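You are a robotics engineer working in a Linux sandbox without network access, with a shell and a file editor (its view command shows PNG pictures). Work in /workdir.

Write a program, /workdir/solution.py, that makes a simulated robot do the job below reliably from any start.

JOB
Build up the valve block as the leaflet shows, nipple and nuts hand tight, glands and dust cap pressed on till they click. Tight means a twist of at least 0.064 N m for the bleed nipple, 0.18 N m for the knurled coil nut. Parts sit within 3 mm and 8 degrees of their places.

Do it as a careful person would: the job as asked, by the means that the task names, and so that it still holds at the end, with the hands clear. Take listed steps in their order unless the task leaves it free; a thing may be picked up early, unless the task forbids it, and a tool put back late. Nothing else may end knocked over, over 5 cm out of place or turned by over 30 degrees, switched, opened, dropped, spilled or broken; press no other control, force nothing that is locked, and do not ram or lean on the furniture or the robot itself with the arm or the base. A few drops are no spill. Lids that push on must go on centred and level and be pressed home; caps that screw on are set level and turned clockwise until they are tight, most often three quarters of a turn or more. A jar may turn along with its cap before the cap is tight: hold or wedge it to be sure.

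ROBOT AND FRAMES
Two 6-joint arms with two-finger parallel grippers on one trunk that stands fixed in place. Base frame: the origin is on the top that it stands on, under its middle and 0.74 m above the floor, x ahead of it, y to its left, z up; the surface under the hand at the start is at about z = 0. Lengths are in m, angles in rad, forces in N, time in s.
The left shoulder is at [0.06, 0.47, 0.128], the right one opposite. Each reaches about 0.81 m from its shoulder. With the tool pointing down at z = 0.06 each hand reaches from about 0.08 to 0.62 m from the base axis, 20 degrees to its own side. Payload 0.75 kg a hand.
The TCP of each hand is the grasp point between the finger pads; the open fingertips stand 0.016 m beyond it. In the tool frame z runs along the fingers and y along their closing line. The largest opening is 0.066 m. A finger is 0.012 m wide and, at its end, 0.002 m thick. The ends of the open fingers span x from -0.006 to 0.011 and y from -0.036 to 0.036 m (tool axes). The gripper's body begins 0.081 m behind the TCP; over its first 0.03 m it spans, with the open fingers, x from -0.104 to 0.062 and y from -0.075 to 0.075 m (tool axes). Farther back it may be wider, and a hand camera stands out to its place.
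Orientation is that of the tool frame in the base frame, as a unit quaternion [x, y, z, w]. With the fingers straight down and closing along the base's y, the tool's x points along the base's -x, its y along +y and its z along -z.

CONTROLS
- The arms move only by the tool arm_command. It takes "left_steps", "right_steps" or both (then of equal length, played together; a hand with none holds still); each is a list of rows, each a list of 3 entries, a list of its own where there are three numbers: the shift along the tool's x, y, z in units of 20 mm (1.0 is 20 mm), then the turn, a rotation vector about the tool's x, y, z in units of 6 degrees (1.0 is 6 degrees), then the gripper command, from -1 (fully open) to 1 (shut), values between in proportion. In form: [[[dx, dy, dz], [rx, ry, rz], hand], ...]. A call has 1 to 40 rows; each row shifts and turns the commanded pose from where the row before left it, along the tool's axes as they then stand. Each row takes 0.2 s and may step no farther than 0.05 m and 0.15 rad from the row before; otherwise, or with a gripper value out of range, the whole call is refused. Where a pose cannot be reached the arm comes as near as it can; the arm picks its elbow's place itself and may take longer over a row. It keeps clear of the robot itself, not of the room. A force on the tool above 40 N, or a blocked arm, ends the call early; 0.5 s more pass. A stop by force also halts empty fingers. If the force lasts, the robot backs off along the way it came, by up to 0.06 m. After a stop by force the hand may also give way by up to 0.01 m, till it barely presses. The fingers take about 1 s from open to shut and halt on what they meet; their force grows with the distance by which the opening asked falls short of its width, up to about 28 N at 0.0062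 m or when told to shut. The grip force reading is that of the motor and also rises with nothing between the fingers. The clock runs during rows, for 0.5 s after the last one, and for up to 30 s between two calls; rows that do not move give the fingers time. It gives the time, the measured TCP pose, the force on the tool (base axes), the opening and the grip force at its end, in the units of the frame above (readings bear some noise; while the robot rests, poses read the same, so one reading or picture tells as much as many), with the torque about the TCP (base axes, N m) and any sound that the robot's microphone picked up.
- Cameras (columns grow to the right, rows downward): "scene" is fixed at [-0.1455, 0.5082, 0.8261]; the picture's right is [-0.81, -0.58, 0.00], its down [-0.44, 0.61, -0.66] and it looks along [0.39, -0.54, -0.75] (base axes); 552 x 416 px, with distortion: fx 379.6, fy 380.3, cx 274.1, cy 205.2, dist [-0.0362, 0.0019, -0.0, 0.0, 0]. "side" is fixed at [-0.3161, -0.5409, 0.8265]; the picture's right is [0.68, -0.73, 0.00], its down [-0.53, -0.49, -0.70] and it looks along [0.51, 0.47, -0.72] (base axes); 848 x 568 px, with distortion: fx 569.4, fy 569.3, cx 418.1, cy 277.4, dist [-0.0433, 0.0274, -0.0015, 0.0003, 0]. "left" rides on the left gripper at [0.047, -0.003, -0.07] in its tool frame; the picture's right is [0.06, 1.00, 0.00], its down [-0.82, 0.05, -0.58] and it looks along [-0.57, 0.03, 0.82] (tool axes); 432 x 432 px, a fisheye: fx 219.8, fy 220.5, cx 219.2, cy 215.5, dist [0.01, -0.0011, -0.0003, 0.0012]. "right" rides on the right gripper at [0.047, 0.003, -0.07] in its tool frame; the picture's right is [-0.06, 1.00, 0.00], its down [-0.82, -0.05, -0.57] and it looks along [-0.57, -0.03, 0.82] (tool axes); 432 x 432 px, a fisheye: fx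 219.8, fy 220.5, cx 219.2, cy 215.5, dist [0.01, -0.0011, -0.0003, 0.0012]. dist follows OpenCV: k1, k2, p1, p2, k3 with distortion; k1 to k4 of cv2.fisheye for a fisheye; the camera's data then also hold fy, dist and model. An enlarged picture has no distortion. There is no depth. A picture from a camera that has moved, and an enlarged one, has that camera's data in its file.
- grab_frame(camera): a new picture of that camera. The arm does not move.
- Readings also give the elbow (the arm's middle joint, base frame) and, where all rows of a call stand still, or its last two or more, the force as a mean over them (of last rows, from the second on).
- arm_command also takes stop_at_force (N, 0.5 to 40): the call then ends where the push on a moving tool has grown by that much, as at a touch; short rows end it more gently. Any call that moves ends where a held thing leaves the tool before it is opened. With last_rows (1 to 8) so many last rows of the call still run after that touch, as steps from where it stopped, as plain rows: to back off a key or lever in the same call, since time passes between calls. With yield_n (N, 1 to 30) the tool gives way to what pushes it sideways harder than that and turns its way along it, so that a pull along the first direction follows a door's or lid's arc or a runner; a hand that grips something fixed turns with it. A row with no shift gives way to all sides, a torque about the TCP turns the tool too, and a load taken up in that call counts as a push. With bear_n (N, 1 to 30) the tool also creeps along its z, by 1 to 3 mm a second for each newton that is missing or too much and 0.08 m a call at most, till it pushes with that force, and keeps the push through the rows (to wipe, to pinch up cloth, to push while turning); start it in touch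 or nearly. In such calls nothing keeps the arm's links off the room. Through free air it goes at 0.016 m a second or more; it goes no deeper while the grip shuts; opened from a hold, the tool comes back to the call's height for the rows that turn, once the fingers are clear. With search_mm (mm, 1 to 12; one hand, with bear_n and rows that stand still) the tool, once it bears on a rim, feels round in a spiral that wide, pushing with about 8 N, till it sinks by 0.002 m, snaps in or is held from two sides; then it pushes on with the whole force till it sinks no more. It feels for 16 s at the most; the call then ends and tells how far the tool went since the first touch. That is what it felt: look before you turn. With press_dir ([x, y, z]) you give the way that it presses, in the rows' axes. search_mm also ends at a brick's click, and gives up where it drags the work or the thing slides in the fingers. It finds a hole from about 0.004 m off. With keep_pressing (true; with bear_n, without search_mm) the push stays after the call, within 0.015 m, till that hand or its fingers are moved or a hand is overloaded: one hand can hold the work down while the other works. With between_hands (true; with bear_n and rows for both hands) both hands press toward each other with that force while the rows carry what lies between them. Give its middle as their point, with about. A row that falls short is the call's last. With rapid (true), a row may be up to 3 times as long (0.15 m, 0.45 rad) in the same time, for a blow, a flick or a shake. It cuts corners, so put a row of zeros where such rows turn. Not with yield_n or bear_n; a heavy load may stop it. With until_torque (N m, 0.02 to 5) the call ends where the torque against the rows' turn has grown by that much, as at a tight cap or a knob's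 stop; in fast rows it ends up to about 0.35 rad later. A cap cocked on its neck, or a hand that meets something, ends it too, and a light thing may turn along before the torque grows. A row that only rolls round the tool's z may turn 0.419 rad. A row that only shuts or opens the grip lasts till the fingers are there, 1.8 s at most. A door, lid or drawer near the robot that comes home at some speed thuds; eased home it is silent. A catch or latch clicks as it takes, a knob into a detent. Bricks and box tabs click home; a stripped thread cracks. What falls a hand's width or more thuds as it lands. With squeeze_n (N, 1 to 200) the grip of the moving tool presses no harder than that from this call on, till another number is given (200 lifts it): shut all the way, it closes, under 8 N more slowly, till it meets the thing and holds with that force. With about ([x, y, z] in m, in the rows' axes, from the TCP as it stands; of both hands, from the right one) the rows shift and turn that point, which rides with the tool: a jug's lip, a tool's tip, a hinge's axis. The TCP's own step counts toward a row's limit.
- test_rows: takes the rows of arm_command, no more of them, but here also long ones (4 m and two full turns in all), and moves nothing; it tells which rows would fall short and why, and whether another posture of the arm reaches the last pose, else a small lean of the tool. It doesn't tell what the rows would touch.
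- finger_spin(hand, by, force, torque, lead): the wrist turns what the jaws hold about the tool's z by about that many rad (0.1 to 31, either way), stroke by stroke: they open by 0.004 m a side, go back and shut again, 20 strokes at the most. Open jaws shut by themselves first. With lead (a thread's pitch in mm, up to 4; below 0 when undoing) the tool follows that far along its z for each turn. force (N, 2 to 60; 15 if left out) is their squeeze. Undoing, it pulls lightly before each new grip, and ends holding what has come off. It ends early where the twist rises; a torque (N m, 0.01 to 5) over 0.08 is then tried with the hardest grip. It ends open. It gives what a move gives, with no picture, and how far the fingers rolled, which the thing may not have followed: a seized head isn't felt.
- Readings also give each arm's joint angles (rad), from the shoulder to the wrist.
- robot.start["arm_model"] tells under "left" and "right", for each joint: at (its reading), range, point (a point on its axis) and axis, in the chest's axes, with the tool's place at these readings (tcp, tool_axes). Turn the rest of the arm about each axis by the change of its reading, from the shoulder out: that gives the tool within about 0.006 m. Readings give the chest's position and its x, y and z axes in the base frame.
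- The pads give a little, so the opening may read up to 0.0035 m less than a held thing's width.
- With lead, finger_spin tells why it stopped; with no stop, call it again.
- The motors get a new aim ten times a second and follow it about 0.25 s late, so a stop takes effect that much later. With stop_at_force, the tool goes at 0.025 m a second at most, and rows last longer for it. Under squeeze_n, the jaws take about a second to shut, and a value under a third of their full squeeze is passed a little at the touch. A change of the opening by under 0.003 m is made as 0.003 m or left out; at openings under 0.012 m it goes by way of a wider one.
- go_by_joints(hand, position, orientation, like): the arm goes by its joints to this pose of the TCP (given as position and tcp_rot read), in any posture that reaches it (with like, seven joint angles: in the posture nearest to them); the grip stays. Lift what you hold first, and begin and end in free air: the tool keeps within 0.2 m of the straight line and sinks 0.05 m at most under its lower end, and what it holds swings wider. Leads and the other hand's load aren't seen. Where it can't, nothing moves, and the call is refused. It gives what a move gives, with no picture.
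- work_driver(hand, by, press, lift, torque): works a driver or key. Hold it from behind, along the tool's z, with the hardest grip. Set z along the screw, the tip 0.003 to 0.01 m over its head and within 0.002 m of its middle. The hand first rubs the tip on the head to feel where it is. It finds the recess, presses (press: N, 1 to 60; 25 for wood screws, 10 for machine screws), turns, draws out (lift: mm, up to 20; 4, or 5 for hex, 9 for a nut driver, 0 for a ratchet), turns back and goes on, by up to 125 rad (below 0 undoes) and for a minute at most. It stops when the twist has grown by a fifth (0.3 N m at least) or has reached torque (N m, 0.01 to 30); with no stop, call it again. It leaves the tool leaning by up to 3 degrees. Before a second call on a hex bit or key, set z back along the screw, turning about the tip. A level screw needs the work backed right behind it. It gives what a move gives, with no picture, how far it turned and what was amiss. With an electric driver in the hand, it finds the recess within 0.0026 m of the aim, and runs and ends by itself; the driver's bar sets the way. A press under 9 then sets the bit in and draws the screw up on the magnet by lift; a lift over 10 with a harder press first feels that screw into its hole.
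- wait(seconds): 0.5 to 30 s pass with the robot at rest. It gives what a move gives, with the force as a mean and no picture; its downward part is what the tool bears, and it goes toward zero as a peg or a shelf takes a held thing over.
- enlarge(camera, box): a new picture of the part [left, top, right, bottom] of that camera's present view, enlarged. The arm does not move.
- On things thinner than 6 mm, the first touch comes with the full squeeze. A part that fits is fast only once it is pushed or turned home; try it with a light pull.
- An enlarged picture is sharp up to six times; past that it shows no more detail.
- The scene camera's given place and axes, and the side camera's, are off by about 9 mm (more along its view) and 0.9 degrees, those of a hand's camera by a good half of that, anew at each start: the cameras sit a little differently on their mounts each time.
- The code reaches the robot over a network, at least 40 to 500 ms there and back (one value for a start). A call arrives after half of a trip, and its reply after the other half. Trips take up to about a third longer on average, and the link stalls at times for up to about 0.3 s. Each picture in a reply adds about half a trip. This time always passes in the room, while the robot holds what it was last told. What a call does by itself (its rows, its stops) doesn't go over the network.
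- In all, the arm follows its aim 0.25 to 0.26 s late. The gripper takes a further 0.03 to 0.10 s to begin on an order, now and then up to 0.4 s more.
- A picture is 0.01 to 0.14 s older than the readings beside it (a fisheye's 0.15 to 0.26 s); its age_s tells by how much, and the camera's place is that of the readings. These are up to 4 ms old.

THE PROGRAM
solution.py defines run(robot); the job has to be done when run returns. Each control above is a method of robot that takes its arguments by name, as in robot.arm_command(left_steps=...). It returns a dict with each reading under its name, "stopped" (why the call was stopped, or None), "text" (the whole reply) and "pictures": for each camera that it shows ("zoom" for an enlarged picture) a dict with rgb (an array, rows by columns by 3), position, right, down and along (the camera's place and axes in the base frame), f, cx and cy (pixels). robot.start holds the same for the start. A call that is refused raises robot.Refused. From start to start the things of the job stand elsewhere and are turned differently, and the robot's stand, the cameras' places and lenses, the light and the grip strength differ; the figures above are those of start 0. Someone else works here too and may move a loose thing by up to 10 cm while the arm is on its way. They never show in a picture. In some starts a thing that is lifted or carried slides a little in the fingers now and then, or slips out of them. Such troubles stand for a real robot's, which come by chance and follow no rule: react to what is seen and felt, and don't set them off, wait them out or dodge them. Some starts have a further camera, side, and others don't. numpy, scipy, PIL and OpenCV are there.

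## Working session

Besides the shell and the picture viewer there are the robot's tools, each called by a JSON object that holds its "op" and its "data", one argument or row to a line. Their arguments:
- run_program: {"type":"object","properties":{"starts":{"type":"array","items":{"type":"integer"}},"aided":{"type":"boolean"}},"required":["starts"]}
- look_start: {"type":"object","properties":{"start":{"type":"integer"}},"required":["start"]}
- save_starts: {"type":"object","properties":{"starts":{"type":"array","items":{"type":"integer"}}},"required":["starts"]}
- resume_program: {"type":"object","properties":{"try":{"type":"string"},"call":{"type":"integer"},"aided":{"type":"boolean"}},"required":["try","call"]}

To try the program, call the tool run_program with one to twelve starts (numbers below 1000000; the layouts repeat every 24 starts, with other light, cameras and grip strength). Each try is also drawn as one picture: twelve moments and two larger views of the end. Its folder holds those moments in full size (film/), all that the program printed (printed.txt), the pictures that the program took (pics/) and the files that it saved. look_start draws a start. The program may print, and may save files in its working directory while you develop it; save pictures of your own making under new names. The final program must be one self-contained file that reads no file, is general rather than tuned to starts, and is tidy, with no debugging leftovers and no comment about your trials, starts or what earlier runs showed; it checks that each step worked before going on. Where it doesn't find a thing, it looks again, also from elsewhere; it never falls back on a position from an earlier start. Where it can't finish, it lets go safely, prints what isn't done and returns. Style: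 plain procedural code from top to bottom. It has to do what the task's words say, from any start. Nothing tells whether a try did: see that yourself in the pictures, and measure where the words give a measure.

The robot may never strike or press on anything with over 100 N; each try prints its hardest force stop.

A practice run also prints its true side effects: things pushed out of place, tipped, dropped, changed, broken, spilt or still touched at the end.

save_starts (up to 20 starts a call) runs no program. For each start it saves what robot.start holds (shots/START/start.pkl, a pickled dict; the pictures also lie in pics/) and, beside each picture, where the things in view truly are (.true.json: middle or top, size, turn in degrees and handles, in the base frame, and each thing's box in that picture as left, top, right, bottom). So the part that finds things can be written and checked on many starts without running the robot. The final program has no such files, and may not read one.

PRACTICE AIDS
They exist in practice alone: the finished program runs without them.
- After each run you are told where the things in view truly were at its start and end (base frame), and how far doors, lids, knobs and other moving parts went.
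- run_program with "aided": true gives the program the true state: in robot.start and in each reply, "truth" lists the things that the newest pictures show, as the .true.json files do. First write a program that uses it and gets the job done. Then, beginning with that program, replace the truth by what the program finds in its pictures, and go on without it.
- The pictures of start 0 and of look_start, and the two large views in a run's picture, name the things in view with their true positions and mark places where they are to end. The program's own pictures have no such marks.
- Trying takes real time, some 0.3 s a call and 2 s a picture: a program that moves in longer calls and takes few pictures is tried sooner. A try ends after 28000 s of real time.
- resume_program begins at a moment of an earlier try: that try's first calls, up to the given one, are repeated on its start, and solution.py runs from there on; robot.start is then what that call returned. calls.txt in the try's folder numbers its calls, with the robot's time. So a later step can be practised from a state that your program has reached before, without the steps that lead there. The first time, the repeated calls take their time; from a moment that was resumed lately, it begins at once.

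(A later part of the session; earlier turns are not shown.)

{"op": "run_program", "data": {
  "starts": [36,37,48,51,52,55,57,59],
  "aided": true
}}

```text
start 36: the program ran to its end; ended at 2938 s after 1544 calls; force stops 0; side effects: none; picture: runs/021_start36/film.png
truly, at the start (base frame, m): piston middle [0.279, -0.09, 0.025], turned 119.0 degrees; piston middle [0.248, -0.237, 0.025], turned 85.0 degrees; valve plunger middle [0.017, -0.278, 0.035], turned 103.0 degrees; coil seal middle [-0.003, 0.202, 0.033], turned 95.0 degrees; solenoid coil middle [0.109, 0.184, 0.02], turned 65.0 degrees; valve plunger middle [0.009, -0.239, 0.035], turned 103.0 degrees; coil seal middle [-0.008, 0.258, 0.033], turned 95.0 degrees; solenoid coil middle [0.192, 0.164, 0.02], turned 66.0 degrees; valve plunger middle [0.0, -0.2, 0.035], turned 103.0 degrees; coil seal middle [-0.013, 0.313, 0.033], turned 95.0 degrees; solenoid coil middle [0.16, 0.351, 0.02], turned 68.0 degrees; piston gland middle [0.195, -0.178, 0.009], turned 116.0 degrees; piston gland middle [0.112, -0.219, 0.009], turned 65.0 degrees; bleed nipple middle [-0.009, -0.161, 0.037], turned 103.0 degrees; dust cap middle [0.117, -0.34, 0.008], turned 69.0 degrees; knurled coil nut middle [0.319, 0.157, 0.011], turned 118.0 degrees
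truly, at the end (base frame, m): piston middle [0.162, -0.033, 0.06], turned 124.0 degrees; piston middle [0.248, -0.237, 0.025], turned 85.0 degrees; valve plunger middle [0.018, -0.278, 0.035], turned 87.0 degrees; coil seal middle [0.1, 0.015, 0.053], turned -114.0 degrees; solenoid coil middle [0.109, 0.184, 0.02], turned 65.0 degrees; valve plunger middle [0.008, -0.238, 0.035], turned 103.0 degrees; coil seal middle [-0.008, 0.258, 0.033], turned 95.0 degrees; solenoid coil middle [0.192, 0.164, 0.02], turned 66.0 degrees; valve plunger middle [0.1, 0.015, 0.089], turned 86.0 degrees; coil seal middle [-0.011, 0.301, 0.031], turned 100.0 degrees; solenoid coil middle [0.095, 0.014, 0.075], turned 92.0 degrees; piston gland middle [0.195, -0.178, 0.009], turned 116.0 degrees; piston gland middle [0.105, -0.188, 0.009], turned -50.0 degrees; bleed nipple middle [0.136, 0.045, 0.066], turned 64.0 degrees; dust cap middle [0.117, -0.34, 0.008], turned 69.0 degrees; knurled coil nut middle [0.319, 0.157, 0.011], turned 118.0 degrees
piston: the fingers missed it
piston: the fingers missed it
piston: the fingers missed it
piston: the fingers missed it
154 the piston could not be fitted
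gland: it would not go in
gland: it would not go in
gland: it would not go in
gland: it would not go in
848 the gland could not be fitted
nipple: it is not where it was
nipple: it is not where it was
nipple: it is not where it was
nipple: it is not where it was
1060 the nipple could not be fitted
nut: it is not where it seemed to lie
nut: it is not where it seemed to lie
nut: it is not where it seemed to lie
nut: it is not where it seemed to lie
1543 the nut could not be fitted

start 37: the program ran to its end; ended at 1774 s after 999 calls; force stops 0; side effects: none; picture: runs/021_start37/film.png
truly, at the start (base frame, m): piston middle [0.027, 0.108, 0.025], turned -88.0 degrees; piston middle [-0.019, 0.238, 0.025], turned -66.0 degrees; valve plunger middle [0.322, 0.226, 0.035], turned -90.0 degrees; coil seal middle [0.274, -0.165, 0.033], turned -66.0 degrees; solenoid coil middle [0.032, -0.108, 0.02], turned -77.0 degrees; valve plunger middle [0.323, 0.186, 0.035], turned -90.0 degrees; coil seal middle [0.296, -0.216, 0.033], turned -66.0 degrees; solenoid coil middle [0.105, -0.276, 0.02], turned -93.0 degrees; valve plunger middle [0.323, 0.146, 0.035], turned -90.0 degrees; coil seal middle [0.319, -0.268, 0.033], turned -66.0 degrees; solenoid coil middle [0.19, -0.344, 0.02], turned -55.0 degrees; piston gland middle [0.206, 0.151, 0.009], turned -89.0 degrees; piston gland middle [0.122, 0.216, 0.009], turned -121.0 degrees; bleed nipple middle [0.323, 0.106, 0.037], turned -90.0 degrees; dust cap middle [0.155, 0.289, 0.008], turned -61.0 degrees; knurled coil nut middle [0.064, -0.193, 0.011], turned -64.0 degrees
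truly, at the end (base frame, m): piston middle [0.027, 0.108, 0.025], turned -88.0 degrees; piston middle [0.15, 0.041, 0.043], turned 99.0 degrees; valve plunger middle [0.322, 0.226, 0.035], turned -89.0 degrees; coil seal middle [0.274, -0.165, 0.033], turned -66.0 degrees; solenoid coil middle [0.032, -0.108, 0.02], turned -77.0 degrees; valve plunger middle [0.2, 0.043, 0.089], turned -112.0 degrees; coil seal middle [0.296, -0.216, 0.033], turned -66.0 degrees; solenoid coil middle [0.194, 0.015, 0.07], turned -93.0 degrees; valve plunger middle [0.323, 0.146, 0.035], turned -89.0 degrees; coil seal middle [0.243, -0.069, 0.003], turned -19.0 degrees; solenoid coil middle [0.19, -0.344, 0.02], turned -55.0 degrees; piston gland middle [0.206, 0.151, 0.009], turned -89.0 degrees; piston gland middle [0.15, 0.041, 0.052], turned -56.0 degrees; bleed nipple middle [0.254, 0.051, 0.007], turned 23.0 degrees; dust cap middle [0.155, 0.289, 0.008], turned -61.0 degrees; knurled coil nut middle [0.064, -0.193, 0.011], turned -64.0 degrees
piston: stopped in row 4 (left hand): the held thing left the tool; th
nipple: it is not where it was
nipple: it is not where it was
nipple: it is not where it was
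nipple: it is not where it was
473 the nipple could not be fitted
seal: the fingers missed it
seal: the fingers missed it
seal: the fingers missed it
seal: the fingers missed it
780 the seal could not be fitted
coil: it is not where it seemed to lie
coil: it is not where it seemed to lie
coil: it is not where it seemed to lie
coil: it is not where it seemed to lie
998 the coil could not be fitted

start 48: the program ran to its end; ended at 2946 s after 1450 calls; force stops 1, the hardest at 50 N; side effects: none; picture: runs/021_start48/film.png
truly, at the start (base frame, m): piston middle [0.083, 0.174, 0.025], turned -103.0 degrees; piston middle [0.069, 0.245, 0.025], turned -79.0 degrees; valve plunger middle [0.283, 0.318, 0.035], turned -111.0 degrees; coil seal middle [0.295, -0.215, 0.033], turned -83.0 degrees; solenoid coil middle [0.255, -0.061, 0.02], turned -88.0 degrees; valve plunger middle [0.269, 0.281, 0.035], turned -111.0 degrees; coil seal middle [0.302, -0.27, 0.033], turned -83.0 degrees; solenoid coil middle [0.199, -0.264, 0.02], turned -93.0 degrees; valve plunger middle [0.254, 0.243, 0.035], turned -111.0 degrees; coil seal middle [0.308, -0.326, 0.033], turned -83.0 degrees; solenoid coil middle [0.14, -0.347, 0.02], turned -58.0 degrees; piston gland middle [0.115, 0.108, 0.009], turned -82.0 degrees; piston gland middle [0.141, 0.284, 0.009], turned -67.0 degrees; bleed nipple middle [0.24, 0.206, 0.037], turned -111.0 degrees; dust cap middle [0.076, 0.287, 0.008], turned -119.0 degrees; knurled coil nut middle [0.128, -0.256, 0.011], turned -117.0 degrees
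truly, at the end (base frame, m): piston middle [0.15, -0.013, 0.043], turned -29.0 degrees; piston middle [0.069, 0.245, 0.025], turned -79.0 degrees; valve plunger middle [0.283, 0.318, 0.035], turned -111.0 degrees; coil seal middle [0.295, -0.215, 0.033], turned -83.0 degrees; solenoid coil middle [0.255, -0.061, 0.02], turned -88.0 degrees; valve plunger middle [0.055, -0.295, 0.005], turned -180.0 degrees; coil seal middle [0.302, -0.27, 0.033], turned -83.0 degrees; solenoid coil middle [0.205, -0.016, 0.075], turned -90.0 degrees; valve plunger middle [0.254, 0.244, 0.035], turned -111.0 degrees; coil seal middle [0.2, -0.015, 0.052], turned -31.0 degrees; solenoid coil middle [0.14, -0.347, 0.02], turned -58.0 degrees; piston gland middle [0.115, 0.108, 0.009], turned -82.0 degrees; piston gland middle [0.15, -0.013, 0.052], turned -78.0 degrees; bleed nipple middle [0.15, -0.071, 0.057], turned 180.0 degrees; dust cap middle [0.15, -0.071, 0.07], turned 113.0 degrees; knurled coil nut middle [0.2, -0.015, 0.106], turned -116.0 degrees
plunger: stopped in row 2 (right hand): the force on the tool passed i
plunger: it could not be set upright
plunger: it is not where it seemed to lie
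plunger: it is not where it seemed to lie
1036 the plunger could not be fitted
1123 the seal could not be fitted

start 51: the program ran to its end; ended at 2366 s after 1222 calls; force stops 1, the hardest at 40 N; side effects: none; picture: runs/021_start51/film.png
truly, at the start (base frame, m): piston middle [0.197, -0.099, 0.025], turned 68.0 degrees; piston middle [0.265, -0.308, 0.025], turned 54.0 degrees; valve plunger middle [0.044, -0.271, 0.035], turned 107.0 degrees; coil seal middle [0.066, 0.217, 0.033], turned 127.0 degrees; solenoid coil middle [0.196, 0.091, 0.02], turned 63.0 degrees; valve plunger middle [0.032, -0.233, 0.035], turned 107.0 degrees; coil seal middle [0.032, 0.261, 0.033], turned 127.0 degrees; solenoid coil middle [0.272, 0.077, 0.02], turned 94.0 degrees; valve plunger middle [0.02, -0.194, 0.035], turned 107.0 degrees; coil seal middle [-0.002, 0.305, 0.033], turned 127.0 degrees; solenoid coil middle [0.169, 0.251, 0.02], turned 67.0 degrees; piston gland middle [0.264, -0.209, 0.009], turned 104.0 degrees; piston gland middle [0.155, -0.248, 0.009], turned 52.0 degrees; bleed nipple middle [0.009, -0.156, 0.037], turned 107.0 degrees; dust cap middle [0.252, -0.361, 0.008], turned 129.0 degrees; knurled coil nut middle [0.137, 0.164, 0.011], turned 79.0 degrees
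truly, at the end (base frame, m): piston middle [0.197, -0.099, 0.025], turned 68.0 degrees; piston middle [0.15, -0.037, 0.043], turned 57.0 degrees; valve plunger middle [0.044, -0.271, 0.035], turned 107.0 degrees; coil seal middle [0.1, -0.093, 0.052], turned -90.0 degrees; solenoid coil middle [0.095, -0.093, 0.075], turned 90.0 degrees; valve plunger middle [0.032, -0.233, 0.035], turned 107.0 degrees; coil seal middle [0.032, 0.261, 0.033], turned 128.0 degrees; solenoid coil middle [0.272, 0.077, 0.02], turned 94.0 degrees; valve plunger middle [0.1, -0.093, 0.089], turned -116.0 degrees; coil seal middle [-0.002, 0.306, 0.033], turned 128.0 degrees; solenoid coil middle [0.169, 0.251, 0.02], turned 67.0 degrees; piston gland middle [0.15, -0.037, 0.052], turned 19.0 degrees; piston gland middle [0.155, -0.248, 0.009], turned 52.0 degrees; bleed nipple middle [0.15, 0.021, 0.057], turned 0.0 degrees; dust cap middle [0.15, 0.021, 0.07], turned -149.0 degrees; knurled coil nut middle [0.1, -0.093, 0.106], turned -176.0 degrees
gland: stopped in row 4 (right hand): the held thing left the tool; th
cap: it has been moved
nut: stopped in row 2 (left hand): the force on the tool passed its li

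start 52: the program ran to its end; ended at 1262 s after 767 calls; force stops 0; side effects: none; picture: runs/021_start52/film.png
truly, at the start (base frame, m): piston middle [0.107, 0.044, 0.025], turned -113.0 degrees; piston middle [-0.016, 0.126, 0.025], turned -119.0 degrees; valve plunger middle [0.219, 0.199, 0.035], turned -76.0 degrees; coil seal middle [0.296, -0.161, 0.033], turned -93.0 degrees; solenoid coil middle [0.163, -0.198, 0.02], turned -114.0 degrees; valve plunger middle [0.229, 0.16, 0.035], turned -76.0 degrees; coil seal middle [0.293, -0.216, 0.033], turned -93.0 degrees; solenoid coil middle [0.148, -0.265, 0.02], turned -85.0 degrees; valve plunger middle [0.238, 0.121, 0.035], turned -76.0 degrees; coil seal middle [0.29, -0.272, 0.033], turned -93.0 degrees; solenoid coil middle [0.172, -0.336, 0.02], turned -102.0 degrees; piston gland middle [0.069, 0.172, 0.009], turned -87.0 degrees; piston gland middle [0.077, 0.239, 0.009], turned -88.0 degrees; bleed nipple middle [0.248, 0.082, 0.037], turned -76.0 degrees; dust cap middle [0.023, 0.232, 0.008], turned -80.0 degrees; knurled coil nut middle [0.092, -0.248, 0.011], turned -85.0 degrees
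truly, at the end (base frame, m): piston middle [0.107, 0.044, 0.025], turned -113.0 degrees; piston middle [0.15, -0.013, 0.043], turned -155.0 degrees; valve plunger middle [0.163, 0.01, 0.055], turned 34.0 degrees; coil seal middle [0.2, -0.015, 0.052], turned -164.0 degrees; solenoid coil middle [0.205, -0.013, 0.075], turned -61.0 degrees; valve plunger middle [0.228, 0.16, 0.035], turned -76.0 degrees; coil seal middle [0.293, -0.216, 0.033], turned -93.0 degrees; solenoid coil middle [0.148, -0.265, 0.02], turned -85.0 degrees; valve plunger middle [0.2, -0.015, 0.089], turned -73.0 degrees; coil seal middle [0.29, -0.272, 0.033], turned -93.0 degrees; solenoid coil middle [0.172, -0.336, 0.02], turned -102.0 degrees; piston gland middle [0.15, -0.013, 0.052], turned -101.0 degrees; piston gland middle [0.077, 0.239, 0.009], turned -88.0 degrees; bleed nipple middle [0.252, 0.084, 0.037], turned -28.0 degrees; dust cap middle [0.023, 0.232, 0.008], turned -80.0 degrees; knurled coil nut middle [0.092, -0.248, 0.011], turned -85.0 degrees
nipple: it is not where it was
nipple: it is not where it was
nipple: it is not where it was
nipple: it is not where it was
458 the nipple could not be fitted

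start 55: the program ran to its end; ended at 1947 s after 1115 calls; force stops 1, the hardest at 40 N; side effects: vb nut3 on the floor; picture: runs/021_start55/film.png
truly, at the start (base frame, m): piston middle [0.308, -0.08, 0.025], turned 104.0 degrees; piston middle [0.225, -0.109, 0.025], turned 114.0 degrees; valve plunger middle [0.066, -0.267, 0.035], turned 88.0 degrees; coil seal middle [0.04, 0.123, 0.033], turned 106.0 degrees; solenoid coil middle [0.29, 0.063, 0.02], turned 112.0 degrees; valve plunger middle [0.068, -0.227, 0.035], turned 88.0 degrees; coil seal middle [0.024, 0.177, 0.033], turned 106.0 degrees; solenoid coil middle [0.214, 0.16, 0.02], turned 53.0 degrees; valve plunger middle [0.069, -0.187, 0.035], turned 88.0 degrees; coil seal middle [0.009, 0.231, 0.033], turned 106.0 degrees; solenoid coil middle [0.168, 0.361, 0.02], turned 64.0 degrees; piston gland middle [0.166, -0.178, 0.009], turned 115.0 degrees; piston gland middle [0.173, -0.251, 0.009], turned 77.0 degrees; bleed nipple middle [0.07, -0.147, 0.037], turned 88.0 degrees; dust cap middle [0.144, -0.324, 0.008], turned 55.0 degrees; knurled coil nut middle [0.361, 0.194, 0.011], turned 95.0 degrees
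truly, at the end (base frame, m): piston middle [0.2, -0.041, 0.043], turned 101.0 degrees; piston middle [0.225, -0.109, 0.025], turned 114.0 degrees; valve plunger middle [0.066, -0.267, 0.035], turned 88.0 degrees; coil seal middle [0.04, 0.123, 0.033], turned 106.0 degrees; solenoid coil middle [0.145, 0.015, 0.075], turned 92.0 degrees; valve plunger middle [0.068, -0.227, 0.035], turned 88.0 degrees; coil seal middle [0.15, 0.015, 0.052], turned 119.0 degrees; solenoid coil middle [0.214, 0.16, 0.02], turned 53.0 degrees; valve plunger middle [-0.05, -0.083, 0.005], turned -28.0 degrees; coil seal middle [0.009, 0.231, 0.033], turned 106.0 degrees; solenoid coil middle [0.168, 0.361, 0.02], turned 64.0 degrees; piston gland middle [0.166, -0.178, 0.009], turned 115.0 degrees; piston gland middle [0.2, -0.041, 0.052], turned 16.0 degrees; bleed nipple middle [0.271, -0.268, 0.007], turned 133.0 degrees; dust cap middle [0.144, -0.324, 0.008], turned 55.0 degrees; knurled coil nut middle [0.15, 0.015, 0.106], turned -126.0 degrees
nipple: it would not go in
nipple: it has been moved
nipple: stopped in row 2 (right hand): the force on the tool passed it
nipple: it is not where it was
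537 the nipple could not be fitted
plunger: something is in the way
plunger: it has been moved
plunger: it is not where it seemed to lie
plunger: it has been moved
782 the plunger could not be fitted

start 57: the program ran to its end; ended at 1873 s after 977 calls; force stops 0; side effects: none; picture: runs/021_start57/film.png
truly, at the start (base frame, m): piston middle [0.014, 0.149, 0.025], turned -67.0 degrees; piston middle [0.06, 0.205, 0.025], turned -113.0 degrees; valve plunger middle [0.27, 0.194, 0.035], turned -84.0 degrees; coil seal middle [0.273, -0.25, 0.033], turned -100.0 degrees; solenoid coil middle [0.161, -0.184, 0.02], turned -91.0 degrees; valve plunger middle [0.274, 0.155, 0.035], turned -84.0 degrees; coil seal middle [0.263, -0.305, 0.033], turned -100.0 degrees; solenoid coil middle [0.107, -0.255, 0.02], turned -80.0 degrees; valve plunger middle [0.278, 0.115, 0.035], turned -84.0 degrees; coil seal middle [0.253, -0.361, 0.033], turned -100.0 degrees; solenoid coil middle [0.108, -0.334, 0.02], turned -67.0 degrees; piston gland middle [0.189, 0.137, 0.009], turned -79.0 degrees; piston gland middle [0.256, 0.265, 0.009], turned -107.0 degrees; bleed nipple middle [0.282, 0.075, 0.037], turned -84.0 degrees; dust cap middle [0.066, 0.321, 0.008], turned -112.0 degrees; knurled coil nut middle [0.169, -0.263, 0.011], turned -90.0 degrees
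truly, at the end (base frame, m): piston middle [0.014, 0.149, 0.025], turned -67.0 degrees; piston middle [0.15, 0.041, 0.043], turned -8.0 degrees; valve plunger middle [0.2, 0.043, 0.089], turned 156.0 degrees; coil seal middle [0.2, 0.043, 0.052], turned -122.0 degrees; solenoid coil middle [0.205, 0.044, 0.075], turned -90.0 degrees; valve plunger middle [0.274, 0.155, 0.035], turned -84.0 degrees; coil seal middle [0.263, -0.305, 0.033], turned -100.0 degrees; solenoid coil middle [0.107, -0.255, 0.02], turned -80.0 degrees; valve plunger middle [0.278, 0.115, 0.035], turned -84.0 degrees; coil seal middle [0.253, -0.361, 0.033], turned -100.0 degrees; solenoid coil middle [0.108, -0.334, 0.02], turned -67.0 degrees; piston gland middle [0.189, 0.137, 0.009], turned -79.0 degrees; piston gland middle [0.15, 0.041, 0.052], turned 153.0 degrees; bleed nipple middle [0.275, 0.001, 0.007], turned 32.0 degrees; dust cap middle [0.066, 0.321, 0.008], turned -112.0 degrees; knurled coil nut middle [0.169, -0.263, 0.011], turned -90.0 degrees
gland: stopped in row 6 (left hand): the held thing left the tool; the
nipple: it is not where it was
nipple: it is not where it was
nipple: it is not where it was
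nipple: it is not where it was
543 the nipple could not be fitted
seal: the fingers missed it
seal: the fingers missed it
seal: the fingers missed it
seal: the fingers missed it
709 the seal could not be fitted

start 59: the program ran to its end; ended at 2350 s after 1395 calls; force stops 0; side effects: none; picture: runs/021_start59/film.png
truly, at the start (base frame, m): piston middle [0.081, 0.168, 0.025], turned -105.0 degrees; piston middle [0.06, 0.108, 0.025], turned -105.0 degrees; valve plunger middle [0.334, 0.221, 0.035], turned -93.0 degrees; coil seal middle [0.339, -0.165, 0.033], turned -95.0 degrees; solenoid coil middle [0.049, -0.103, 0.02], turned -133.0 degrees; valve plunger middle [0.332, 0.181, 0.035], turned -93.0 degrees; coil seal middle [0.334, -0.221, 0.033], turned -95.0 degrees; solenoid coil middle [0.14, -0.215, 0.02], turned -116.0 degrees; valve plunger middle [0.33, 0.141, 0.035], turned -93.0 degrees; coil seal middle [0.328, -0.276, 0.033], turned -95.0 degrees; solenoid coil middle [0.181, -0.343, 0.02], turned -80.0 degrees; piston gland middle [0.078, 0.042, 0.009], turned -102.0 degrees; piston gland middle [0.047, 0.233, 0.009], turned -53.0 degrees; bleed nipple middle [0.328, 0.101, 0.037], turned -93.0 degrees; dust cap middle [0.159, 0.315, 0.008], turned -78.0 degrees; knurled coil nut middle [0.051, -0.201, 0.011], turned -109.0 degrees
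truly, at the end (base frame, m): piston middle [0.144, 0.001, 0.056], turned 22.0 degrees; piston middle [0.06, 0.108, 0.025], turned -105.0 degrees; valve plunger middle [0.334, 0.221, 0.035], turned -93.0 degrees; coil seal middle [0.2, -0.014, 0.053], turned -89.0 degrees; solenoid coil middle [0.049, -0.103, 0.02], turned -133.0 degrees; valve plunger middle [0.17, -0.008, 0.055], turned -168.0 degrees; coil seal middle [0.333, -0.222, 0.033], turned -96.0 degrees; solenoid coil middle [0.35, -0.073, 0.017], turned 69.0 degrees; valve plunger middle [0.33, 0.141, 0.035], turned -93.0 degrees; coil seal middle [0.327, -0.277, 0.033], turned -96.0 degrees; solenoid coil middle [0.181, -0.343, 0.02], turned -80.0 degrees; piston gland middle [0.078, 0.042, 0.009], turned -102.0 degrees; piston gland middle [0.196, 0.206, 0.009], turned 162.0 degrees; bleed nipple middle [0.137, -0.041, 0.057], turned -84.0 degrees; dust cap middle [0.159, 0.315, 0.008], turned -78.0 degrees; knurled coil nut middle [0.051, -0.201, 0.011], turned -109.0 degrees
piston: the fingers missed it
piston: the fingers missed it
piston: the fingers missed it
piston: the fingers missed it
154 the piston could not be fitted
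gland: it would not go in
gland: it has been moved
gland: it would not go in
gland: it would not go in
759 the gland could not be fitted
nipple: it is not where it was
nipple: it is not where it was
nipple: it is not where it was
nipple: it is not where it was
971 the nipple could not be fitted
plunger: the fingers missed it
plunger: the fingers missed it
plunger: the fingers missed it
plunger: the fingers missed it
1051 the plunger could not be fitted
coil: stopped in row 7 (right hand): the held thing left the tool; the
coil: it has been moved
coil: it has been moved
coil: it has been moved
1394 the coil could not be fitted
```

```bash
cd /workdir; ls; wc -l src/*.py; ls runs | tail -12
```

```text
__pycache__
after.pkl
dev
fallen.pkl
held.pkl
mk.sh
pics
rest.pkl
runs
shots
solution.py
src
start0
surveys.pkl
t1.py
t10.py
t11.py
t12.py
t13.py
t14.py
t15.py
t16.py
t17.py
t18.py
t19.py
t2.py
t20.py
t21.py
t22.py
t23.py
t24.py
t25.py
t26.py
t27.py
t28.py
t29.py
t3.py
t30.py
t31.py
t32.py
t33.py
t34.py
t35.py
t36.py
t37.py
t38.py
t39.py
t4.py
t40.py
t41.py
t42.py
t43.py
t44.py
t45.py
t46.py
t47.py
t48.py
t49.py
t5.py
t50.py
t51.py
t52.py
t53.py
t54.py
t55.py
t56.py
t57.py
t58.py
t59.py
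t6.py
t60.py
t61.py
t62.py
t63.py
t64.py
t65.py
t66.py
t67.py
t68.py
t69.py
t7.py
t8.py
t9.py
v
   138 src/a_geom.py
   318 src/b_arm.py
   315 src/c_vision.py
   158 src/d_room.py
    95 src/e_block.py
   167 src/f_parts.py
   194 src/f_rest.py
   543 src/g_handle.py
   190 src/h_check.py
  2118 total
018_start32
018_start33
018_start34
018_start35
021_start36
021_start37
021_start48
021_start51
021_start52
021_start55
021_start57
021_start59
```

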